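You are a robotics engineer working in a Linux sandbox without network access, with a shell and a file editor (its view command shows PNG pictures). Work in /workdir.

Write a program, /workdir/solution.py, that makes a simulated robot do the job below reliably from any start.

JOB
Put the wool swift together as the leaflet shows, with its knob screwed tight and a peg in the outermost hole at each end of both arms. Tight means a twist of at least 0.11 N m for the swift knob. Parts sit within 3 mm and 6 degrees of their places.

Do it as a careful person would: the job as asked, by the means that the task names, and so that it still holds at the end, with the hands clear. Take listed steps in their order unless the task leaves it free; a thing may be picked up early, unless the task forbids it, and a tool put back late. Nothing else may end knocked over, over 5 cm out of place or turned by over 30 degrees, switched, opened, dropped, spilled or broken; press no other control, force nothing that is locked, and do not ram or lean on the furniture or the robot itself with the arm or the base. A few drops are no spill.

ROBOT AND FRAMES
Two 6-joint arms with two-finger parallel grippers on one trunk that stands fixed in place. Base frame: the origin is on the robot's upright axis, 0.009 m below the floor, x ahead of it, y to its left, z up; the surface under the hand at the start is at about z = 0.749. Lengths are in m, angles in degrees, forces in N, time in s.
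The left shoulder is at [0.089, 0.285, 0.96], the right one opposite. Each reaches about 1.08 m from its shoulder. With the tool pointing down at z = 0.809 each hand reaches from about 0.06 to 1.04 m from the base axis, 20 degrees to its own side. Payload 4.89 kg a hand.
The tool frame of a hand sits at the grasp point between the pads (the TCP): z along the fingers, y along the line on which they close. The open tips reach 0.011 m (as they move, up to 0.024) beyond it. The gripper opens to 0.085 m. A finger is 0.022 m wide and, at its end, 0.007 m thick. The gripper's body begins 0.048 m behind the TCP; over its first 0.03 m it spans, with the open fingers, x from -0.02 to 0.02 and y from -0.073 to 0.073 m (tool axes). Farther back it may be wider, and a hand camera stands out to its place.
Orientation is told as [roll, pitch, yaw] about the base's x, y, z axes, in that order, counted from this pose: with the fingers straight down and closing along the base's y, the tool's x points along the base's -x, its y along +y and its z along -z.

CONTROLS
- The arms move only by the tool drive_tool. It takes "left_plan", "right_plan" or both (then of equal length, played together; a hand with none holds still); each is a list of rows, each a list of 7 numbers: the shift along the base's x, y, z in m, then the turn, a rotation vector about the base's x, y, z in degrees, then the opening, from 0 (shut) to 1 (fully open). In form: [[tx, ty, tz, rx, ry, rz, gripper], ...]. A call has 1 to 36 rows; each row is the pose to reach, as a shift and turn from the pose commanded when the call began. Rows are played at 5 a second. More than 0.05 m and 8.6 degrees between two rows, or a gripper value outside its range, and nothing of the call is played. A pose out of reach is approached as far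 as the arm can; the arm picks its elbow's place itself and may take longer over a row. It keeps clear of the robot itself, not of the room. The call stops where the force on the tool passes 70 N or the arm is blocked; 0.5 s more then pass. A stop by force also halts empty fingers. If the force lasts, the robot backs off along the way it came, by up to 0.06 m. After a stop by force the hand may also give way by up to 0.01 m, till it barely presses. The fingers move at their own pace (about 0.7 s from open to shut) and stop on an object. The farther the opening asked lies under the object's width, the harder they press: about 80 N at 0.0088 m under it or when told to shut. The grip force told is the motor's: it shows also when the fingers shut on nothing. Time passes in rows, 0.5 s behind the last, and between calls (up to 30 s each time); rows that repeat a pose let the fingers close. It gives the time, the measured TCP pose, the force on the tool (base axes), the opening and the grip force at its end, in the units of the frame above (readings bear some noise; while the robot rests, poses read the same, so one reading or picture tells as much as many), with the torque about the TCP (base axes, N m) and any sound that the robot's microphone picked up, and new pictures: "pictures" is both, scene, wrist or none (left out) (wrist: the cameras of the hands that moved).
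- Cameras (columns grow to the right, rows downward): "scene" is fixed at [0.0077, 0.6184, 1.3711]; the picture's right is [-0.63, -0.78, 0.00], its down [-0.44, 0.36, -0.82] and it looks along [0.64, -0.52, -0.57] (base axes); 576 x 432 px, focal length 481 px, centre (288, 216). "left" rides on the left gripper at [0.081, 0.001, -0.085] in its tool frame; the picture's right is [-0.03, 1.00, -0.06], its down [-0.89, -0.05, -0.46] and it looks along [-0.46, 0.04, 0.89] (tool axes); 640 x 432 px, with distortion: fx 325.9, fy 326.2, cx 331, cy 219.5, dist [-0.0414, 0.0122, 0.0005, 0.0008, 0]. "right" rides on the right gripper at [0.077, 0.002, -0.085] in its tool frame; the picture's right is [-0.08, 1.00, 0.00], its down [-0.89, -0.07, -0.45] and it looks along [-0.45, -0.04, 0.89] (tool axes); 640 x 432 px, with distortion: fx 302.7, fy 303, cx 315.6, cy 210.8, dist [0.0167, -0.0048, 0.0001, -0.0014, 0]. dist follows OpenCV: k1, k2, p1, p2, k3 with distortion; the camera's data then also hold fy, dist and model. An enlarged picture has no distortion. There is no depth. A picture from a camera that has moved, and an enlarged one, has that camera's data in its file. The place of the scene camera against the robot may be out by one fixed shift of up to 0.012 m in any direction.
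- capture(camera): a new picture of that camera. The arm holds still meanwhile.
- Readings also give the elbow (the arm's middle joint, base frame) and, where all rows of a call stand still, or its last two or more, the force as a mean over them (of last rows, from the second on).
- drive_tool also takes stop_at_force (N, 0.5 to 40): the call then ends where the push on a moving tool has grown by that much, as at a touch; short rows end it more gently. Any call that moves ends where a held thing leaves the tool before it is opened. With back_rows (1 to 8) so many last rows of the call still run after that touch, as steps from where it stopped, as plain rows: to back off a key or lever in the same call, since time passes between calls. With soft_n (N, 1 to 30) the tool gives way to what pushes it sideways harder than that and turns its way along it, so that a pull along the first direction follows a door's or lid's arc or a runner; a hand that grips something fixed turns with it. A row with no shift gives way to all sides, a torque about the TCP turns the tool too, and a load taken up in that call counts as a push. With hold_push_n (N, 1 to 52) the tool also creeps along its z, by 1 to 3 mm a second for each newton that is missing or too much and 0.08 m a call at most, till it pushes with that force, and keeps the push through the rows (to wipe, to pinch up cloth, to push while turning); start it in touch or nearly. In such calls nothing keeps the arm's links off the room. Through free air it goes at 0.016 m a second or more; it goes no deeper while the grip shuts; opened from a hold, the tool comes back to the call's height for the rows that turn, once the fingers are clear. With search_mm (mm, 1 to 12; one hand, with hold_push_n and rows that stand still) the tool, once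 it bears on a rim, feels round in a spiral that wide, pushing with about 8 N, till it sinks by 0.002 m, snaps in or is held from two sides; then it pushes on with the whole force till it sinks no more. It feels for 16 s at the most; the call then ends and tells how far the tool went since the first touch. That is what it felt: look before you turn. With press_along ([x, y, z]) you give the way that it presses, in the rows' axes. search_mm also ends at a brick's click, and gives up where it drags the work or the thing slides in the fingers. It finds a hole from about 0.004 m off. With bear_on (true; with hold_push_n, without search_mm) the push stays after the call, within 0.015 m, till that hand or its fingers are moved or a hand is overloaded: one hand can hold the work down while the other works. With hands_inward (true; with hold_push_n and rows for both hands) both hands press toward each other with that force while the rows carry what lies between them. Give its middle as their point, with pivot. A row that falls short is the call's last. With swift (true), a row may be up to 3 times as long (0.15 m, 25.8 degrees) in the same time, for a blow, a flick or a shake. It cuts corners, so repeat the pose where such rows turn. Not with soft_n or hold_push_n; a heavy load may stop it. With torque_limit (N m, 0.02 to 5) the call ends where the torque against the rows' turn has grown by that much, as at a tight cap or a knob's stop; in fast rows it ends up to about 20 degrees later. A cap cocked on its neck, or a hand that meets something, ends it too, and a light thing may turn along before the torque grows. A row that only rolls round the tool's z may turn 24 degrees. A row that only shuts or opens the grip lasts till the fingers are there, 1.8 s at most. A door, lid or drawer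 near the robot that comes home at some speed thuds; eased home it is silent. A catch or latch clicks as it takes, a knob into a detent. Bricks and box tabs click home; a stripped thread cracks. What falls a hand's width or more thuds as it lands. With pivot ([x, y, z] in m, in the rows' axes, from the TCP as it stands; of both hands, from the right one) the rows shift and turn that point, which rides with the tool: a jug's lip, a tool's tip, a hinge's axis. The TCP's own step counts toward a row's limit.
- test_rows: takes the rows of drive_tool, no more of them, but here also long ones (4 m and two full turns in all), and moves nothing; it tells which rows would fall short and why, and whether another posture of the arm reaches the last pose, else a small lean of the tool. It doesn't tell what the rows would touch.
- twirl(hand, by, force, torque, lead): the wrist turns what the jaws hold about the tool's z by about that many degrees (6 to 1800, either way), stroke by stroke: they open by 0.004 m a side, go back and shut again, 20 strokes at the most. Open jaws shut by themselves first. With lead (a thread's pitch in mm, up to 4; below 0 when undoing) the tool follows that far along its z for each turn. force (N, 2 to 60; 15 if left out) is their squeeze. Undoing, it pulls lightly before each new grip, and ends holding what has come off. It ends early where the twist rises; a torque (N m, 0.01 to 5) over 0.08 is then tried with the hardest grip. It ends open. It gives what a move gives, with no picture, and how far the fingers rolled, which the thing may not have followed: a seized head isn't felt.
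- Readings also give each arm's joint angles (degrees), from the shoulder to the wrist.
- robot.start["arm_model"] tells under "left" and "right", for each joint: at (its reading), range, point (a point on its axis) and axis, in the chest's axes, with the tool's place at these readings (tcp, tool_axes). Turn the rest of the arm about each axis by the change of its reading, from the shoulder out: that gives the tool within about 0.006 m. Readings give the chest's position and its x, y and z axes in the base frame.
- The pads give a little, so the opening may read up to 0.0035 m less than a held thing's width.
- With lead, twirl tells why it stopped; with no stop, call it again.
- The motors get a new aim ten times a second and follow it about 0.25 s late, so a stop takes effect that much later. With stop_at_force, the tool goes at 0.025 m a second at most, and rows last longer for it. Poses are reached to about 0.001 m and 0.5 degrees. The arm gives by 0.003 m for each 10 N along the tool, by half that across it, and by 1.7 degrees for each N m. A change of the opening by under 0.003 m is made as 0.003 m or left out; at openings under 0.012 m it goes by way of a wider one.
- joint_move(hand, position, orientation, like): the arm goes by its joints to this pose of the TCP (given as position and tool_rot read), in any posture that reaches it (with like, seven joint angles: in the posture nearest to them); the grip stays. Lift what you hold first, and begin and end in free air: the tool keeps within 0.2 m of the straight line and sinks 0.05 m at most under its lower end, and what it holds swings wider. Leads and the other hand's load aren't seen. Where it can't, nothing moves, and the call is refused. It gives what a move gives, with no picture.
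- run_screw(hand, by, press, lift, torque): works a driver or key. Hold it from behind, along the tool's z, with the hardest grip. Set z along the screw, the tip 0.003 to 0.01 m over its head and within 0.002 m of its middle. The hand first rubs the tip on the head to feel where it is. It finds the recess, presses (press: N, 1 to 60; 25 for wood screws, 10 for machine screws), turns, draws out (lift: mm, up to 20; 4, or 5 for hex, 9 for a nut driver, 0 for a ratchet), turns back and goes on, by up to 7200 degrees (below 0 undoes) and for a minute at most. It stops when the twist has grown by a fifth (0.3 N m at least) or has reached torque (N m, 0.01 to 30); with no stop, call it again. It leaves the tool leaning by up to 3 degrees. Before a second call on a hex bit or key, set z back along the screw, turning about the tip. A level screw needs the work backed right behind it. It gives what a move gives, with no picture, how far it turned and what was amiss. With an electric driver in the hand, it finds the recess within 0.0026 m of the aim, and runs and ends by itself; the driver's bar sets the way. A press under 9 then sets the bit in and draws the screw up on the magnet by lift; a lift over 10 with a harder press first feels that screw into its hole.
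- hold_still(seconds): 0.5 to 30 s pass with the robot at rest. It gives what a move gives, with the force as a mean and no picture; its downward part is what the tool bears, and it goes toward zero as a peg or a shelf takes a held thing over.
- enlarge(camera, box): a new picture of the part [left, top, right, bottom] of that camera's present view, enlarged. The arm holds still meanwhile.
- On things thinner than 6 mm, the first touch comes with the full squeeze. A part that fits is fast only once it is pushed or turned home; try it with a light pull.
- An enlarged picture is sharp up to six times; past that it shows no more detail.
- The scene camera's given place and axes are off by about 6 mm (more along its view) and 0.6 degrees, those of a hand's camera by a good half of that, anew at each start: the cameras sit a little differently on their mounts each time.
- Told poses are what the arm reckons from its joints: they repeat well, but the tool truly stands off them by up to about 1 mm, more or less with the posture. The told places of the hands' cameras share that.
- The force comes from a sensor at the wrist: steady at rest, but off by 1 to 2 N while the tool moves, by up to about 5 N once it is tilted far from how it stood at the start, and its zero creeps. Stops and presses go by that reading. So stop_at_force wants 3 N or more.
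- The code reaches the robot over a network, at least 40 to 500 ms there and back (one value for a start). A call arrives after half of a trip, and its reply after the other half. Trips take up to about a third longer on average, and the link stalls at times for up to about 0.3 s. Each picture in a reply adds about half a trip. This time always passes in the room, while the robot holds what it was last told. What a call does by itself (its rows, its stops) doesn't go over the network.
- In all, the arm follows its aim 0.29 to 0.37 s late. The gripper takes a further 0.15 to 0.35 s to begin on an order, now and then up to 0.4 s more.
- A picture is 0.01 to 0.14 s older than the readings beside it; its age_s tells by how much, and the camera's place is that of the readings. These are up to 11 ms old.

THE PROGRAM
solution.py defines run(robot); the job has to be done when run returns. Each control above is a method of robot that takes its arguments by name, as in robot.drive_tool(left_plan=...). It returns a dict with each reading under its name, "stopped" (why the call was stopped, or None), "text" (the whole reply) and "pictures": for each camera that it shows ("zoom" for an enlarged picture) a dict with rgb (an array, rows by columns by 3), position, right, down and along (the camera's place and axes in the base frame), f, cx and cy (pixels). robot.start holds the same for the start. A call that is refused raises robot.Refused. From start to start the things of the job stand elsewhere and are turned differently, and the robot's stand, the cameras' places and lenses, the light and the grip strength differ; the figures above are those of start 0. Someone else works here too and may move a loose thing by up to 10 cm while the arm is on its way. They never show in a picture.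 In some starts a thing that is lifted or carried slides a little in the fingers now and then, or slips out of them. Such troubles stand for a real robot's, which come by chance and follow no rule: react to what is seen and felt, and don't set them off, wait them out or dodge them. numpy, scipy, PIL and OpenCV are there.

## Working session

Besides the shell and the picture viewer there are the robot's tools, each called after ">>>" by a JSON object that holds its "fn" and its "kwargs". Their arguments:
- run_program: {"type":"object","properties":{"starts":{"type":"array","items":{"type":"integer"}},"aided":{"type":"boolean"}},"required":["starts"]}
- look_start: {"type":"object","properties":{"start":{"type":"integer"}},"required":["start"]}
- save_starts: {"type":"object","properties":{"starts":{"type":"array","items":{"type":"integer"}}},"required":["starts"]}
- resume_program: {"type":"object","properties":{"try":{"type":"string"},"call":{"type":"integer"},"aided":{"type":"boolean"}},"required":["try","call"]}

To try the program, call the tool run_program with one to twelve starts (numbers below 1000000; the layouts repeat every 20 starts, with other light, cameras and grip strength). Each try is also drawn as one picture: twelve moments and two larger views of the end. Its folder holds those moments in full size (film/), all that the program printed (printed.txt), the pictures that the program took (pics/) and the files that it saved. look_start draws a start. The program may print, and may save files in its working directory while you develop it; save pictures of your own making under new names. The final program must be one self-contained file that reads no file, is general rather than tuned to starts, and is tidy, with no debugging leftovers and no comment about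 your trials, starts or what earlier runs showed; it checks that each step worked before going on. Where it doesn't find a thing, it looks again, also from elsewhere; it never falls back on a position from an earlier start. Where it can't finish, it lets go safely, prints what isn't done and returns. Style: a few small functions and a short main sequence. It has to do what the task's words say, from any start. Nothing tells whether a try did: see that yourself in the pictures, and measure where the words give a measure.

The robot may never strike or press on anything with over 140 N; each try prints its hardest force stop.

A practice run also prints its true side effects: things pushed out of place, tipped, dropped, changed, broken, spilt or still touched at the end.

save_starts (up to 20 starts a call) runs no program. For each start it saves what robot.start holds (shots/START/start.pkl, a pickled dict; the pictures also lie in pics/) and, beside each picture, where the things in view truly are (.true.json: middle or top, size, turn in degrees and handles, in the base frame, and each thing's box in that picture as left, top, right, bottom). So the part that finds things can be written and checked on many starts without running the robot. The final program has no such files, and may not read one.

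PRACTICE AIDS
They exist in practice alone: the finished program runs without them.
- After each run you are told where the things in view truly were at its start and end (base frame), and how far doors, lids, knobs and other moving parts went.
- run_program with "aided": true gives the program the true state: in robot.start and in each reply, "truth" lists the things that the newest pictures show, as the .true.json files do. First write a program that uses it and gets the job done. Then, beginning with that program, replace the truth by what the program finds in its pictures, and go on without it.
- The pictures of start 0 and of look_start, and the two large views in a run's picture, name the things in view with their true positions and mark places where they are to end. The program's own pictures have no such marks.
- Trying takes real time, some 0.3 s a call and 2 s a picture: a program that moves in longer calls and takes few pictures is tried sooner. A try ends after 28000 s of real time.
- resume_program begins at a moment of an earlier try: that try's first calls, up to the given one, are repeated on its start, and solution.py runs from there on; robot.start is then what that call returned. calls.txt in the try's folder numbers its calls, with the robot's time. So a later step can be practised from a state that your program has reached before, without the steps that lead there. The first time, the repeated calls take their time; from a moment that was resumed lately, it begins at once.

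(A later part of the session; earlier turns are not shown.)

```bash
cd /workdir && cat build.sh && wc -l src/*.py && cat src/a_head.py src/b_shapes.py src/c_fit.py
```

```text
cd /workdir; cat src/[a-y]_*.py src/z_debug.py > solution.py; python -c "import ast;ast.parse(open('solution.py').read())"; wc -l solution.py
   77 src/a_head.py
  122 src/b_shapes.py
  131 src/c_fit.py
  116 src/d_map.py
  163 src/e_hand.py
  182 src/f_bench.py
  115 src/g_handling.py
  125 src/h_job.py
   66 src/z_debug.py
 1097 total
"""Put the wool swift together: feet, spacer, washer, arms, washer, knob and four pegs.

The hand cameras map the table. Each part is measured by fitting its outline to close-ups, where
it lies and again in the fingers, and is then lowered under a force guard. Units: m, degrees, N.
"""
from dataclasses import dataclass, replace
from itertools import product

import cv2
import numpy as np
from scipy import ndimage
from scipy.optimize import least_squares
from scipy.spatial import cKDTree
from scipy.spatial.transform import Rotation

MM = 0.001
UP = np.array([0.0, 0.0, 1.0])
FULL_OPENING = 0.085
FINGER_TIP = 0.024      # how far the tips reach beyond the TCP
FINGER_GAP = 0.008      # left between a thing and each opened finger
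PITCH = 1.25 * MM       # of the spindle's thread

# The kit's proportions in mm; the cameras measure its actual scale. Length, width and height:
SIZES = {
    "spindle foot": (260, 44, 20), "cross foot": (260, 44, 20),
    "lower arm": (420, 32, 16), "upper arm": (420, 32, 16), "arm end": (40, 32, 16),
    "spacer": (40, 40, 34), "washer": (32, 32, 5), "knob": (31, 31, 22), "peg": (16.5, 16.5, 95),
    "spindle": (8, 8, 72), "peg block": (200, 50, 23), "washer rest": (110, 44, 8),
}
BORE, TENON, PEG_CIRCLE, WASHER_POST = 4.45, 15, 190, 16
# Round things: their corners (radius, depth) from the top down, and the rims and walls that show.
PROFILES = {
    "spindle": ([(2.9, 0), (4, 1.2), (4, 10)], [0, 1], [1]),
    "spacer": ([(20, 0.9), (20, 33.5)], [0, 1], [0]),
    "washer": ([(16, 0.5), (16, 4.6)], [0, 1], []),
    "knob": ([(13.5, 0), (17, 3.2), (17, 16.2)], [0, 1, 2], []),
    "peg": ([(4, 0), (8.5, 5.1), (8.5, 11.4), (6.5, 16), (6.5, 85.5), (7.4, 88.8), (7.4, 95), (4, 95.01), (4, 109)],
            [0, 1, 6, 8], [1, 3, 5]),
}
FEET, ARMS = ("spindle foot", "cross foot"), ("lower arm", "upper arm")
BARS = FEET + ARMS
STACK = (*FEET, "spacer", "washer", *ARMS, "washer", "knob")


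class Trouble(Exception):
    """A step did not work as it should."""


def wrap(angle, period=360):
    return (angle + period / 2) % period - period / 2


def spin(vector):
    return Rotation.from_rotvec(vector, degrees=True).as_matrix()


def axes(roll, pitch, yaw):
    return Rotation.from_euler("xyz", [roll, pitch, yaw], degrees=True).as_matrix()


def heading(yaw):
    return spin(yaw * UP)[:, 0]


def bearing(vector):
    return np.degrees(np.arctan2(vector[1], vector[0]))


def span(vectors):
    """Level length."""
    return np.hypot(vectors[..., 0], vectors[..., 1])


def box_points(low, high, pitch=6 * MM):
    sides = [np.linspace(a, b, int(np.ceil((b - a) / pitch)) + 1) for a, b in zip(low, high)]
    return np.stack(np.meshgrid(*sides), -1).reshape(-1, 3)


# ---------------------------------------------------------------- shapes

@dataclass(eq=False)
class Thing:
    """A thing with the middle of its top face, its axes and its scale."""
    kind: str
    pos: np.ndarray
    rot: np.ndarray
    scale: float = 1.0

    @property
    def mm(self):
        return self.scale * MM

    @property
    def size(self):
        return np.array(SIZES[self.kind]) * self.mm

    @property
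    def yaw(self):
        return bearing(self.rot[:, 0])

    @property
    def tilt(self):
        return np.degrees(np.arccos(np.clip(self.rot[2, 2], -1, 1)))

    @property
    def bottom(self):
        return self.pos[2] - self.size[2] - TENON * self.mm * (self.kind == "peg")

    def placed(self, points):
        return self.pos + points @ self.rot.T

    def local(self, points):
        return (points - self.pos) @ self.rot

    def turned(self, angle):
        return replace(self, rot=spin(angle * UP) @ self.rot)

    def raised(self, height):
        return replace(self, pos=self.pos + height * UP)

    def beside(self, kind, x=0, z=0):
        """Another thing of the kit, so many mm along and above this one."""
        return replace(self, kind=kind, pos=self.placed(np.array([x, 0, z]) * self.mm))

    def moved_with(self, before, after):
        """The thing as it rides along with another one."""
        return replace(self, pos=after.placed(before.local(self.pos)), rot=after.rot @ before.rot.T @ self.rot)

    def changed(self, by):
        """The thing shifted (mm) and turned (degrees) in its own axes and scaled (%) by seven numbers."""
        return Thing(self.kind, self.placed(by[:3] * MM), self.rot @ spin(by[3:6]), self.scale + by[6] / 100)

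    def distance(self, points):
        """How far the points are from the thing, seen from above."""
        offsets = abs((points - self.pos) @ spin(self.yaw * UP))
        if self.kind in PROFILES:
            return span(offsets) - self.size[0] / 2
        return span(np.maximum(offsets - self.size / 2, 0))

    def bulk(self):
        """Points that fill the thing."""
        points = box_points(self.size * (-0.5, -0.5, -1), self.size * (0.5, 0.5, 0))
        return self.placed(points[span(points) < self.size[0] / 2 + 3 * MM])


def line(a, b, count):
    """An edge as short strokes, each a pair of points."""
    steps = (np.arange(count)[:, None, None] + np.array([[0.5], [0.51]])) / count
    return np.array(a) + steps * np.subtract(b, a)


def ring(radius, z, count=48, lobes=0.0):
    angle = (np.arange(count)[:, None] + np.array([0, 0.01])) * 2 * np.pi / count
    radius = radius * (1 - lobes * np.sin(4 * angle) ** 2)
    return np.stack([radius * np.cos(angle), radius * np.sin(angle), np.full_like(angle, z)], -1)


def round_shape(kind, eye):
    """The edges of a round thing as seen from the eye, and a test for being inside it."""
    corners, rims, walls = PROFILES[kind]
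    radii, depths = np.transpose(corners)
    lobes = 0.095 * (kind == "knob")
    edges = [ring(radii[rim], -depths[rim], lobes=lobes) for rim in rims]
    if kind in ("spacer", "washer"):
        edges.append(ring(BORE + (1.15 if kind == "washer" else 0.85), 0, 24))
    for wall, side in product(walls, (-1, 1)):
        graze = np.degrees(np.arccos(min(1, radii[wall] / span(eye))))
        flank = radii[wall] * heading(bearing(eye) + side * graze)
        count = int(4 * np.sqrt(depths[wall + 1] - depths[wall]))
        edges.append(line(flank - depths[wall] * UP, flank - depths[wall + 1] * UP, count))
    return np.concatenate(edges), lambda p: span(p) < np.interp(-p[..., 2], depths, radii * (1 - lobes), 0, 0)


def bar_shape(kind, _eye):
    """The edges of the notched middle of a bar, and a test for being inside it."""
    _, width, height = SIZES[kind]
    half, end = width / 2, 90
    notched, plain = (0, -height) if kind in ("spindle foot", "lower arm") else (-height, 0)
    edges = [] if kind == "spindle foot" else [ring(BORE, max(plain, -height / 2), 40)]
    for y in (-half, half):
        edges += [line((-end, y, plain), (end, y, plain), 48),
                  line((-end, y, notched), (-half, y, notched), 20),
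                  line((half, y, notched), (end, y, notched), 20),
                  line((-half, y, -height / 2), (half, y, -height / 2), 12),
                  line((y, -half, notched), (y, half, notched), 16)]

    def inside(p):
        notch = (abs(p[..., 0]) < half) & (abs(p[..., 2] - notched) < height / 2)
        return (abs(p[..., 1]) < half) & (abs(p[..., 2] + height / 2) < height / 2) & ~notch
    return np.concatenate(edges), inside


def end_shape(kind, _eye):
    """The edges round an arm's outermost hole."""
    end, half, _ = np.divide(SIZES[kind], 2)
    edges = [ring(BORE, 0), line((end, -half, 0), (end, half, 0), 16)]
    edges += [line((-end, y, 0), (end, y, 0), 16) for y in (-half, half)]
    return np.concatenate(edges), lambda p: p[..., 2] < 0

# ---------------------------------------------------------------- measuring in close-ups

class View:
    """A picture without distortion; mount is the camera's error, shared by all of its pictures."""

    def __init__(self, picture, mount):
        self.picture, self.mount = picture, mount
        self.focal = np.array([picture["f"], picture.get("fy", picture["f"])])
        self.centre = np.array([picture["cx"], picture["cy"]])
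        self.rgb = picture["rgb"]
        if "dist" in picture:
            lens = np.vstack([np.column_stack([np.diag(self.focal), self.centre]), UP])
            self.rgb = cv2.undistort(self.rgb, lens, np.array(picture["dist"], float))
        self.smooth = cv2.GaussianBlur(self.rgb.astype(np.float32), (0, 0), 1.0)

    def pose(self):
        told = np.column_stack([self.picture[name] for name in ("right", "down", "along")])
        return self.picture["position"] + told @ self.mount[:3] * MM, told @ spin(self.mount[3:])

    @property
    def eye(self):
        return self.pose()[0]

    def project(self, points):
        eye, rot = self.pose()
        seen = (points - eye) @ rot
        return self.centre + self.focal * seen[..., :2] / np.maximum(seen[..., 2:], MM)

    def shows(self, pixels, margin=4):
        return np.all((pixels > margin) & (pixels < np.array(self.rgb.shape[1::-1]) - margin), -1)

    def pixels_per_mm(self, point):
        return self.focal[0] * MM / np.linalg.norm(point - self.eye)

    def edge_field(self):
        """Thin edges, as vectors at twice the angle of their normals, so that polarity drops out."""
        gx, gy = (cv2.Sobel(self.smooth, -1, *order) / 8 for order in ((1, 0), (0, 1)))
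        field = np.dstack([(gx * gx - gy * gy).sum(2), 2 * (gx * gy).sum(2)])
        field = cv2.GaussianBlur(field, (0, 0), 1.0)
        strength = np.sqrt(np.linalg.norm(field, axis=2))
        floor = 5 * np.median(strength) + 1
        return field / (cv2.dilate(strength, np.ones((7, 7))) ** 2 + floor ** 2)[..., None], floor


def sample(image, pixels):
    flat = pixels.reshape(len(pixels), -1, 2).astype(np.float32)
    values = cv2.remap(image, flat, None, cv2.INTER_LINEAR, borderMode=cv2.BORDER_REPLICATE)
    return values.reshape(*pixels.shape[:-1], -1)


def outline(thing, view):
    """Pixels and normals of the thing's visible edges, and how the pixels follow its seven numbers."""
    shape = bar_shape if thing.kind in BARS else round_shape if thing.kind in PROFILES else end_shape
    eye = thing.local(view.eye) / thing.mm
    strokes, inside = shape(thing.kind, eye)
    rays = strokes[:, 0] + np.geomspace(0.002, 0.5, 20)[:, None, None] * (eye - strokes[:, 0])
    drawn, *nudged = (view.project(other.placed(strokes * other.mm))
                      for other in (thing, *map(thing.changed, 0.01 * np.eye(7))))
    keep = ~inside(rays).any(0) & view.shows(drawn[:, 0])
    along = (drawn[:, 1] - drawn[:, 0])[keep]
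    normals = along[:, ::-1] * (1, -1) / (np.linalg.norm(along, axis=1, keepdims=True) + 1e-12)
    return drawn[keep, 0], normals, np.stack(nudged - drawn, -1)[keep, 0] * 100


def search(thing, views, fields, spread):
    """Rough fit: a shrinking swarm of guesses, scored on less and less blurred edges."""
    random = np.random.default_rng(0)
    outlines = [outline(thing, view) for view in views]
    best = np.zeros((1, 7))
    for share in (1, 0.3, 0.15, 0.08, 0.04):
        guesses = best[random.integers(len(best), size=4000)] + random.normal(size=(4000, 7)) * spread * share
        guesses[:len(best)] = best
        score = -0.004 * ((guesses / np.maximum(spread, 1e-6)) ** 2).sum(1)
        for view, field, (pixels, normals, slopes) in zip(views, fields, outlines):
            if len(pixels):
                blur = max(2.0, 0.15 * share * max(spread[:3].max(), 4) * view.pixels_per_mm(thing.pos))
                doubled = np.column_stack([normals[:, 0] ** 2 - normals[:, 1] ** 2, 2 * normals.prod(1)])
                shifted = pixels + np.tensordot(guesses, slopes, (1, 2))
                found = sample(cv2.GaussianBlur(field, (0, 0), blur), shifted)
                score += (found * doubled).sum(2).mean(1) * blur / 1.5 / len(views)
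        best = guesses[np.argsort(-score)[:int(10 + 60 * share)]]
    return best[0]


def nearest_edges(view, pixels, normals, reach, floor):
    """How far along each normal the nearest clear edge lies, in pixels, and how clear it is."""
    steps = np.arange(-int(reach) - 2, int(reach) + 3)
    along = np.arange(-3, 4, 1.5)[:, None] * (normals[:, ::-1] * (1, -1))[:, None, None]
    strips = sample(view.smooth, pixels[:, None, None] + steps[:, None, None] * normals[:, None, None] + along)
    slope = np.linalg.norm(np.gradient(strips.mean(2), axis=1), axis=2)
    before, here, after = slope[:, :-2], slope[:, 1:-1], slope[:, 2:]
    clear = (here >= before) * (here > after) * here ** 2 / (here ** 2 + floor ** 2)
    best = np.argmax(clear * here ** 0.3 * np.exp(-(steps[1:-1] / reach) ** 2), 1)
    before, here, after, clear = (a[np.arange(len(best)), best] for a in (before, here, after, clear))
    return steps[1:-1][best] + np.clip((after - before) / (4 * here - 2 * before - 2 * after + 1e-6), -1, 1), clear


def fit(thing, views, shift=(0, 0, 0), turn=(0, 0, 0), scale=0):
    """Fit the thing's outline to the views, given how far off it may be (mm, degrees, %).

    Returns the fitted thing and the share of its outline that lies on edges in the worst view.
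    """
    spread = np.array([*shift, *turn, scale], float)
    fields, floors = zip(*(view.edge_field() for view in views))
    change = search(thing, views, fields, spread)
    thing, change = thing.changed(change), change / np.maximum(spread, 1e-9)
    for reach_mm in (1.2, 0.9, 0.7, 0.5, 0.5):
        matrix, vector, support = np.eye(7), -change, []
        for view, floor in zip(views, floors):
            pixels, normals, slopes = outline(thing, view)
            if len(pixels) < 20:
                return thing, 0.0
            reach = max(2.5, reach_mm * view.pixels_per_mm(thing.pos))
            gaps, clear = nearest_edges(view, pixels, normals, reach, floor / 2)
            weights = clear / (1 + (2.5 * gaps / reach) ** 2) ** 2
            rows = np.einsum("nk,nkp->np", normals, slopes) * spread
            matrix = matrix + rows.T * weights @ rows / reach ** 2
            vector = vector + rows.T * weights @ gaps / reach ** 2
            support.append(np.mean((clear > 0.4) & (abs(gaps) < 0.6 * reach)))
        step = np.linalg.solve(matrix, vector)
        thing, change = thing.changed(step * spread), change + step
    return thing, min(support)


def measure(thing, views, **spread):
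    """The thing fitted to the views, which have to show it."""
    fitted, support = fit(thing, views, **spread)
    if support < 0.3:
        raise Trouble(f"the {thing.kind} was not seen where it should be")
    return fitted
```

```bash
cd /workdir && cat src/d_map.py src/e_hand.py
```

```text
# ---------------------------------------------------------------- the table from above

CELL = 2 * MM
GRID = np.dstack(np.meshgrid(np.arange(0.28, 1.12, CELL), np.arange(-0.84, 0.84, CELL), 0.0, indexing="ij"))


def table_colours(view, z, step=1):
    """The view laid on the level z, as log colours less the table's own, and a weight for each cell."""
    points = GRID[::step, ::step] + z * UP
    pixels, rays = view.project(points), points - view.eye
    seen = view.shows(pixels, 10)
    colours = np.log(sample(view.rgb, pixels) + np.float32(8))
    green = seen & (colours[..., 1] > colours[..., 0] + 0.05)
    if green.sum() < 0.1 * seen.sum() + 1:
        return colours * 0, seen * 0.0
    return colours - np.median(colours[green], 0), seen * (rays[..., 2] / np.linalg.norm(rays, axis=2)) ** 12


def blend(layers, weights):
    return np.einsum("vij...,vij->ij...", layers, weights / (np.sum(weights, 0) + 1e-9))


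def table_outline(red, seen):
    green = ndimage.binary_opening(seen & (red < 0.1), iterations=2)
    labels = ndimage.label(green)[0]
    cells = np.argwhere(labels == np.argmax(np.bincount(labels[green], minlength=2)))
    return cv2.fillConvexPoly(np.zeros(red.shape), cv2.convexHull(cells[:, ::-1]), 1) > 0


def parts_level(views):
    """The level at which the views of the things on the table agree best."""
    def disagreement(z):
        colours, weights = map(np.array, zip(*(table_colours(view, z, 3) for view in views)))
        reds, weights = colours[..., 0] - colours[..., 1], (weights > 0.01) * 1.0
        red = blend(reds, weights)
        table = ndimage.binary_erosion(table_outline(red, weights.any(0)), iterations=4)
        return blend(abs(reds - red), weights)[table].mean()
    return min(np.arange(0.72, 0.80, 0.004), key=disagreement)


def template(kind):
    """How a thing shows from above: weighted groups of points (mm) in the map's layers."""
    half, side, _ = np.divide(SIZES[kind], 2)

    def grid(xs, ys):
        return np.array([(x, y, 0) for x in xs for y in ys])

    def circles(*shares):
        return np.concatenate([ring(share * half, 0, 16)[:, 0] for share in shares])
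    if kind == "washer":
        return [("white", circles(0.55, 0.8), 1), ("white", circles(0.06, 1.25), -1)]
    if kind in ("spacer", "knob"):
        layer = "brown" if kind == "spacer" else "black"
        return [(layer, circles(0.45, 0.75), 1), (layer, circles(1.45), -1)]
    along, across = np.linspace(-0.95, 0.95, 14) * half, np.array([-0.6, 0, 0.6]) * side
    body = [("wood", grid(along, across), 1), ("wood", grid(along, (-side - 6, side + 6)), -0.7),
            ("wood", grid((4 - half, half - 4), across), 0.3), ("wood", grid((-4 - half, half + 4), across), -0.3)]
    return body + [("white", grid(along, across), -0.3)] * (kind == "peg block")


def on_map(layer, places, points, yaw):
    """The layer's values at points that are turned by the yaw and laid round each of the places."""
    cells = ((places - GRID[0, 0]) / CELL)[:, None, 1::-1] + (points @ spin(yaw * UP).T / CELL)[:, 1::-1]
    return sample(layer, cells)[..., 0]


def outside(things, places, margin):
    """Those of the places that lie neither under nor over one of the things."""
    for thing in things:
        places = places[thing.distance(places) > margin]
    return places


class TableMap:
    """A mosaic of the table top at the height z, in which things are found by colour and outline."""

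    def __init__(self, views, z):
        colours, weights = map(np.array, zip(*(table_colours(view, z + 0.015) for view in views)))
        red, green, blue = np.moveaxis(blend(colours, weights), 2, 0)
        warmth = red - green
        table = table_outline(warmth, weights.any(0))
        layers = {"white": blue - np.maximum(warmth, 0.3), "wood": np.clip((warmth - 0.13) / 0.15 + 9 * ~table, 0, 1),
                  "brown": warmth - green / 2, "black": np.minimum(warmth, 0.7 - warmth) - green}
        self.z = z
        self.layers = {name: ndimage.gaussian_filter(layer, 0.7) for name, layer in layers.items()}
        self.inland = ndimage.distance_transform_edt(ndimage.binary_erosion(table)) * CELL
        smooth = ndimage.gaussian_filter(colours, (0, 1, 1, 0))
        edges = np.linalg.norm(np.hypot(*np.gradient(smooth, axis=(1, 2))), axis=3) > 0.05
        agreed = blend(ndimage.maximum_filter(edges, (1, 9, 9)), (weights > 0) * 1.0) > 0.7
        self.busy = GRID[::2, ::2][((agreed | (warmth > 0.25)) & (self.inland > 0.02))[::2, ::2]]

    def clutter(self, things):
        """Points on walls round whatever else stands on the table, such as the leaflet."""
        mask = np.zeros(GRID[::2, ::2].shape[:2], bool)
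        mask[tuple(np.rint((outside(things, self.busy, 0.03) - GRID[0, 0]) / CELL / 2).astype(int).T[:2])] = True
        mask = ndimage.binary_opening(ndimage.binary_closing(mask, iterations=2), np.ones((8, 8)))
        rim = GRID[::2, ::2][mask & ~ndimage.binary_erosion(mask)]
        return (rim[:, None] + np.arange(self.z, self.z + 0.15, 0.015)[:, None] * UP).reshape(-1, 3)

    def find(self, kind, places, scales):
        """The best match for this kind of thing near one of the places, standing on the table."""
        groups, (length, width, height) = template(kind), SIZES[kind]

        def match(yaw, scale):
            scores = sum(weight * on_map(self.layers[layer], places, points * scale * MM, yaw).mean(1)
                         for layer, points, weight in groups)
            return scores.max(), np.argmax(scores), yaw, scale
        trials = product(range(0, 180, 4 if length > width else 180), scales[:1])
        for reach, turn in ((0.15 * length * MM, 1.0), (0.004, 0.3), (0, 0)):
            self.score, index, yaw, scale = max(match(*trial) for trial in trials)
            thing = Thing(kind, places[index], spin(yaw * UP), scale)
            places = thing.placed(box_points((-reach, -0.004, 0), (reach, 0.004, 0), CELL))
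            trials = product(yaw + turn * np.arange(-3, 4), scales)
        return thing.raised(self.z + height * thing.mm)


# ---------------------------------------------------------------- hands

LENS = np.array([-0.08, 0.0, 0.085])    # roughly, in the tool's axes, whose z is taken to point up


class Hand:
    """An arm with its gripper and camera, and the thing that it holds."""

    def __init__(self, robot, side):
        self.robot, self.side = robot, side
        self.shoulder = np.add(robot.start["arm_model"][side]["point"][0], robot.start["chest position"])
        self.sign = np.sign(self.shoulder[1])
        self.mount, self.opening, self.held = np.zeros(6), FULL_OPENING, None
        self.read(robot.start)
        self.first_tool, self.first_view = self.tool, View(robot.start["pictures"][side], self.mount)

    def read(self, reply):
        pos, rot, self.width, self.force, self.torque = (np.array(reply[f"{self.side}_{name}"]) for name in (
            "position", "tool_rot", "width", "ft_force", "wrist_torque"))
        tool = Thing("tool", pos, axes(*rot))
        self.held, self.tool = self.held and self.held.moved_with(self.tool, tool), tool

    def spare_reach(self, places):
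        """How much farther out than these places the tool could go, pointing down."""
        wrist_height = places[..., 2] + 0.242 - self.shoulder[2]
        return np.hypot(np.sqrt(0.817 ** 2 - wrist_height ** 2) + 0.1, 0.133) - 0.006 - span(places - self.shoulder)

    def easy_yaw(self, pos):
        """The tool's yaw at this place with the wrist in the middle of its range."""
        out = pos - self.shoulder
        return bearing(out) + self.sign * np.degrees(np.arcsin(0.133 / span(out)))

    def coordinates(self, tool):
        roll, pitch, yaw = Rotation.from_matrix(tool.rot).as_euler("xyz", degrees=True)
        middle = self.easy_yaw(tool.pos)
        return np.array([*tool.pos, roll, pitch, middle + np.clip(wrap(yaw - middle), -174, 174)])

    def drive(self, rows, **options):
        """Play rows of shifts and turns, and tell whether they were stopped."""
        plan = [[*map(float, row), float(self.opening / FULL_OPENING)] for row in rows]
        reply = self.robot.drive_tool(**{f"{self.side}_plan": plan}, **options)
        self.read(reply)
        if self.held and self.width < 0.7 * self.held.size[1]:
            lost, self.held = self.held, None
            raise Trouble(f"the {lost.kind} slipped out of the fingers")
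        return bool(reply["stopped"])

    def go(self, tool, step=0.04, **options):
        """Move straight to a pose, bending the way inwards where it would lead out of reach."""
        start, end = self.coordinates(self.tool), self.coordinates(tool)
        count = int(max(np.linalg.norm((end - start)[:3]) / step, np.linalg.norm((end - start)[3:]) / 7.5)) + 1
        way = np.linspace(start, end, count + 1)[[*range(count + 1), count]]
        out = (way[1:, :3] - self.shoulder) * (1, 1, 0)
        way[1:, :3] += out * (np.minimum(self.spare_reach(way[1:, :3]), 0) / span(out))[:, None]
        per_call = 36 if abs(end - start)[5] < 160 else 20
        for first in range(0, count + 1, per_call):
            leg = way[first:first + per_call + 1]
            turns = Rotation.from_euler("xyz", leg[:, 3:], degrees=True)
            rows = np.hstack([leg[:, :3] - leg[0, :3], (turns * turns[0].inv()).as_rotvec(degrees=True)])
            if self.drive(rows[1:], **options):
                if "stop_at_force" not in options:
                    raise Trouble(f"the {self.side} hand was blocked")
                return True
        return False

    def feel_to(self, tool, force=5, step=0.003):
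        """Move slowly to a pose, and tell whether something was touched on the way."""
        return self.go(tool, step, stop_at_force=force)

    def swing(self, angle, about, step, **options):
        """Turn about an upright axis through a point."""
        angles = np.linspace(0, angle, int(abs(angle) / step) + 2)[1:]
        pivot = ((about - self.tool.pos) * (1, 1, 0)).tolist()
        return self.drive(np.outer(angles, np.eye(6)[5]), pivot=pivot, **options)

    def set_opening(self, opening):
        self.opening, self.held = min(opening, FULL_OPENING), None
        self.drive(np.zeros((4, 6)))

    def shut_on(self, thing):
        self.set_opening(0)
        if abs(self.width - thing.size[1]) > 4.5 * MM:
            raise Trouble(f"the fingers did not close on the {thing.kind}")
        self.held = thing.moved_with(grip_pose(thing), self.tool)

    def bringing(self, goal):
        """The tool's pose that brings the held thing to the goal."""
        return self.tool.moved_with(self.held, goal)

    def rise(self, z):
        if self.tool.pos[2] < z - 0.003:
            self.go(self.tool.raised(z - self.tool.pos[2]), 0.025)

    def park(self):
        home = Thing("tool", np.array([0.42, 0.6 * self.sign, 1.08]), np.eye(3))
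        if np.linalg.norm(home.pos - self.tool.pos) > 0.02:
            self.rise(1.03)
            self.go(home)

    def look(self, thing):
        """A close-up of a thing."""
        depth, radius = {"spindle": (0, 15), "peg": (50, 35)}.get(thing.kind, (8, 50 if thing.kind in BARS else 35))
        point = self.first_tool.placed(self.tool.local(thing.placed(-depth * MM * UP)))
        middle = np.array(self.first_view.rgb.shape[1::-1]) / 2
        half = middle * np.clip(radius * self.first_view.pixels_per_mm(point) / middle[1], 1 / 6, 1)
        centre = np.clip(self.first_view.project(point), half, 2 * middle - half)
        box = [int(value) for value in (*(centre - half), *(centre + half))]
        return View(self.robot.enlarge(camera=self.side, box=box)["pictures"]["zoom"], self.mount)

    def overview(self):
        """The camera's whole picture, down to where the fingers begin."""
        view = View(self.robot.capture(camera=self.side)["pictures"][self.side], self.mount)
        tips = self.tool.placed(np.array([(-0.012, y, -0.015) for y in (-0.05, 0.05)]))
        view.rgb = view.rgb[:int(view.project(tips)[:, 1].min())]
        return view


def grip_pose(thing):
    """The tool as it holds a thing across its y axis. Bars are held beside their middle."""
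    if thing.kind == "peg":
        height = -12 * MM
    else:
        height = FINGER_TIP - thing.size[2] + {"washer": -1, "spacer": 12, "knob": 4.5}.get(thing.kind, 3.5) * MM
    return Thing("tool", thing.placed(np.array([43 * thing.mm * (thing.kind in BARS), 0, height])), thing.rot)


def gripper_bulk(thing):
    """Points that fill the opened gripper round a thing, with the camera and its line of sight."""
    half, tool = thing.size[1] / 2 + FINGER_GAP, grip_pose(thing)
    boxes = [((-0.011, -half - 0.008, -FINGER_TIP), (0.011, half + 0.008, 0.014)),
             ((-0.015, -half - 0.026, 0.02), (0.015, half + 0.026, 0.048)),
             ((-0.02, -0.07, 0.055), (0.02, 0.07, 0.08)), ((-0.11, -0.03, 0.068), (-0.06, 0.03, 0.09))]
    points = tool.placed(np.concatenate([box_points(low, high, 0.011) for low, high in boxes]))
    return np.concatenate([points, np.linspace(thing.pos, tool.placed(LENS), 12)])


def viewpoint(point, rot, distance, side):
    """A tool pose from which the camera sees a point past the fingers, from that far above it."""
    return Thing("tool", point + rot @ (np.array([-0.3, side, 1]) * distance - LENS), rot)


def calibrate(hand, end):
    """Find how the camera sits on the hand from looks at an arm's end, and return that end."""
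    views, pixels, values = [], [], np.zeros(9)

    def misses(trial):
        hand.mount[:] = trial[:6]
        hole = end.pos + trial[6:] * MM
        gaps = [(view.project(hole) - pixel) / view.pixels_per_mm(hole) for view, pixel in zip(views, pixels)]
        return np.concatenate([np.ravel(gaps) / 0.12, trial / (4, 4, 4, 0.4, 0.4, 0.4, 8, 8, 8)])
    for roll, yaw, distance, side in ((0, 0, 0.42, 0), (0, 0, 0.27, 0.6), (-25, 0, 0.29, 0), (0, 85, 0.24, 0),
                                      (0, 0, 0.23, 0), (0, -85, 0.24, 0), (25, 0, 0.29, 0), (0, 0, 0.27, -0.6)):
        guess = replace(end, pos=end.pos + values[6:] * MM)
        hand.go(viewpoint(guess.pos, axes(roll, 0, yaw), distance, side))
        views.append(hand.look(guess))
        pixels.append(views[-1].project(measure(guess, views[-1:], shift=(6, 6, 0), turn=(0, 0, 1), scale=2).pos))
        values = least_squares(misses, values).x
    if abs(misses(values)[:-9]).max() > 10:
        hand.mount[:] = 0
        raise Trouble("the looks at an arm's end did not agree")
    return measure(guess, views, shift=(1, 1, 1), turn=(0, 0, 1), scale=2)
```

```bash
cd /workdir && cat src/f_bench.py
```

```text
# ---------------------------------------------------------------- what lies where

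class Bench:
    """The hands, the table, the things on it, and the parts that are already in the swift."""

    def __init__(self, robot):
        self.hands = [Hand(robot, "left"), Hand(robot, "right")]
        self.swift, self.loose = [], []
        self.level = self.scale = self.map = self.clutter = self.room = self.taken_from = None

    @property
    def spindle(self):
        return self.swift[0].beside("spindle", z=SIZES["spindle"][2])

    def lying(self, *kinds):
        return [thing for thing in self.loose if thing.kind in kinds]

    def forget(self, thing):
        self.loose = [other for other in self.loose if other is not thing]

    def shift_swift(self, before, after):
        self.swift = [part.moved_with(before, after) for part in self.swift]

    def find(self, kind, others):
        places = outside(self.swift + others, self.map.busy, 0.008)
        reach = np.max([hand.spare_reach(places + self.level * UP) for hand in self.hands], 0)
        if not np.any(reach > -0.05):
            raise Trouble(f"no {kind} was seen")
        thing = self.map.find(kind, places[reach > -0.05], [self.scale] if self.scale else np.arange(0.88, 1.14, 0.015))
        return thing.beside(kind, z=WASHER_POST * (kind == "washer"))


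def overviews(hands, aside):
    """Pictures of the whole table."""
    views = []
    for hand in hands:
        hand.park()
    for hand in hands:
        for x, y, pitch in ((0.46, 0.45, 6), (0.46, 0.15, 6), (0.62, 0.15, 0),
                            (0.76, 0.15, -14), (0.76, 0.45, -14), (0.62, 0.45, 0)):
            hand.go(Thing("tool", np.array([x, y * hand.sign + aside, 1.14]), axes(0, pitch, 0)))
            views.append(hand.overview())
        hand.park()
    return views


def take_bearings(bench, views):
    """Calibrate both cameras, which also gives the table's height and the kit's scale."""
    bench.level = parts_level(views) - 0.01
    bench.map = TableMap(views, bench.level)
    arm = bench.find("upper arm", [])
    ends = [end for each in (arm, bench.find("upper arm", [arm])) for end in arm_ends(each)]
    seen = []
    for hand in bench.hands:
        seen.append(calibrate(hand, min(ends, key=lambda end: abs(hand.spare_reach(end.pos) - 0.3))))
        hand.park()
    bench.level, bench.scale = np.mean([(end.bottom, end.scale) for end in seen], 0)


def survey(bench, aside=0.0):
    """Map the table and find the parts that are not yet in the swift."""
    views = overviews(bench.hands, aside)
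    if not bench.scale:
        take_bearings(bench, views)
    bench.map, bench.loose = TableMap(views, bench.level), bench.lying("washer rest")
    wanted = (*STACK[len(bench.swift):], "peg block")
    for kind in sorted(wanted, key=(*ARMS, *FEET, "peg block", "washer", "spacer", "knob").index):
        bench.loose.append(bench.find(kind, bench.lying(*wanted)))
    if wanted.count("washer") == 2:
        one, other = (washer.pos for washer in bench.lying("washer"))
        rest = Thing("washer rest", (one + other) / 2, spin(bearing(one - other) * UP), bench.scale)
        bench.loose = bench.lying(*wanted) + [rest.raised(bench.level - rest.bottom)]
    bench.loose += [bench.lying("peg block")[0].beside("peg", x, SIZES["peg"][2]) for x in (-75, -25, 25, 75)]
    bench.clutter = bench.map.clutter(bench.swift + bench.loose)
    bench.room = np.minimum(cKDTree(bench.clutter[:, :2]).query(GRID[..., :2], distance_upper_bound=0.3)[0], 0.3)


def arm_ends(arm):
    return [arm.turned(angle).beside("arm end", PEG_CIRCLE) for angle in (0, 180)]


# ---------------------------------------------------------------- planning

def aligned(seat, part):
    """The seat, turned as far towards the part's yaw as its symmetry allows."""
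    turn = wrap(part.yaw - seat.yaw)
    return seat.turned(180 * round(turn / 180) if part.kind in BARS else turn)


def strain(hand, tool):
    """How awkward a pose is for the arm and its wrist."""
    spare, wrist = hand.spare_reach(tool.pos + 0.03 * UP), abs(wrap(tool.yaw - hand.easy_yaw(tool.pos)))
    return max(0, 2 - 200 * spare) ** 2 + max(0, wrist - 155) - spare + wrist / 300


def plan_grip(bench, part, seat=None):
    """The hand and the way round in which a part is best taken, and put on its seat."""
    others = [thing.bulk() for thing in bench.swift + bench.loose if thing is not part]
    obstacles = cKDTree(np.concatenate([bench.clutter, *others]))

    def cost(option):
        hand, way = option
        poses = [way, aligned(seat, way)] if seat else [way]
        gaps = obstacles.query(np.concatenate([gripper_bulk(pose) for pose in poses]), distance_upper_bound=0.02)[0]
        return np.sum(np.clip(1 - gaps / 0.02, 0, 1) ** 3) + sum(strain(hand, grip_pose(pose)) for pose in poses)
    step = 180 if part.kind in BARS else 45 if part.kind == "knob" else 15
    turns = (30, 150, 210, 330) if part.kind == "peg" else range(0, 360, step)
    return min(product(bench.hands, map(part.turned, turns)), key=cost)


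def seats(foot):
    """The place of each part of the stack, given the spindle foot."""
    tops = np.cumsum([SIZES[kind][2] * (kind not in (*FEET, "upper arm")) for kind in STACK])
    turns = {"cross foot": 90, "lower arm": 45, "upper arm": 135}
    return [foot.beside(kind, z=top).turned(turns.get(kind, 0)) for kind, top in zip(STACK, tops)]


def margins(bar):
    """The things that must not lie under or beside this bar of the swift, with the extra room that they need."""
    if bar.kind in ARMS:
        wanted = {"upper arm": 0.005, "washer": 0.035, "knob": 0.035, "peg": 0.018}
    else:
        wanted = dict.fromkeys((*STACK[2:], "washer rest", "peg block"), 0) | {"cross foot": 0.008, "knob": 0.01}
    return {kind: margin for kind, margin in wanted.items() if kind != bar.kind and bar.kind in BARS}


def lack(room):
    """A cost that rises steeply as the room to spare runs out. Moving a part costs about 1."""
    return np.exp(2 - room / 0.006)


def crowding(room, places, bar):
    """For each place, the lack of room round the bar if it lay there."""
    axis = np.linspace(-0.5, 0.5, 25)[:, None] * (bar.size[0] - bar.size[1] / 2, 0, 0)
    return lack(on_map(room, places, axis, bar.yaw).min(1) - bar.size[1] / 2)


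def best_pose(bench, part, hands, cost):
    """The pose of a part on the table that costs least, of those in reach of the hands."""
    places = np.vstack([part.pos, GRID[::4, ::4][bench.map.inland[::4, ::4] > 0.03] + part.pos[2] * UP])
    spare = np.min([hand.spare_reach(places + 0.15 * UP) for hand in hands], 0)
    places, spare, turns = places[spare > 0], spare[spare > 0], np.arange(-90, 90, 5)
    way = span(places - part.pos) + abs(turns[:, None]) / 500
    costs = [cost(places, part.turned(turn)) for turn in turns] + lack(spare - 0.03) + way + (way > 0)
    turn, place = np.unravel_index(np.argmin(costs), costs.shape)
    bench.cost = costs.min()
    return replace(part.turned(turns[turn]), pos=places[place])


def choose_site(bench, foot):
    """A pose for the spindle foot with room for the swift, its holes in reach and few parts in the way."""
    rooms = {thing: thing.distance(GRID) for thing in bench.loose}
    hand = max(bench.hands, key=lambda each: each.spare_reach(bench.lying("peg block")[0].pos))

    def costs(places, pose):
        yield crowding(np.min([rooms[peg] for peg in bench.lying("peg")], 0) - 0.09, places, pose.beside("knob"))
        for bar in seats(pose):
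            for thing in bench.lying(*margins(bar)):
                cost = crowding(rooms[thing] - margins(bar)[thing.kind], places, bar)
                yield np.minimum(cost, 1) if thing.kind in (*BARS, "spacer", "knob") else cost
            if bar.kind in FEET:
                yield crowding(np.minimum(bench.room, bench.map.inland + 0.015), places, bar)
            if bar.kind in ARMS:
                yield crowding(bench.room - 0.01, places, bar)
                yield from (lack(hand.spare_reach(places + end.raised(0.11).pos - pose.pos)) for end in arm_ends(bar))
    return best_pose(bench, foot, bench.hands, lambda places, pose: sum(costs(places, pose)))


def in_the_way(bench, seat):
    return [thing for thing in bench.lying(*margins(seat)) if thing.kind in STACK
            and crowding(thing.distance(GRID) - margins(seat)[thing.kind], seat.pos[None], seat)[0] > 1.5]


def free_place(bench, part, hand, site):
    """The nearest pose for a part that is clear of all things and of the swift that is to stand on the site."""
    rooms = [thing.distance(GRID) - 0.01 for thing in bench.loose + bench.swift if thing is not part]
    rooms += [thing.distance(GRID) - 0.06 for thing in bench.lying("peg")]
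    rooms += [bar.distance(GRID) - margins(bar)[part.kind] for bar in seats(site) if part.kind in margins(bar)]
    room = np.min([bench.room - 0.05, bench.map.inland + 0.005, *rooms], 0)
    return best_pose(bench, part, [hand], lambda places, pose: crowding(room, places, pose))
```

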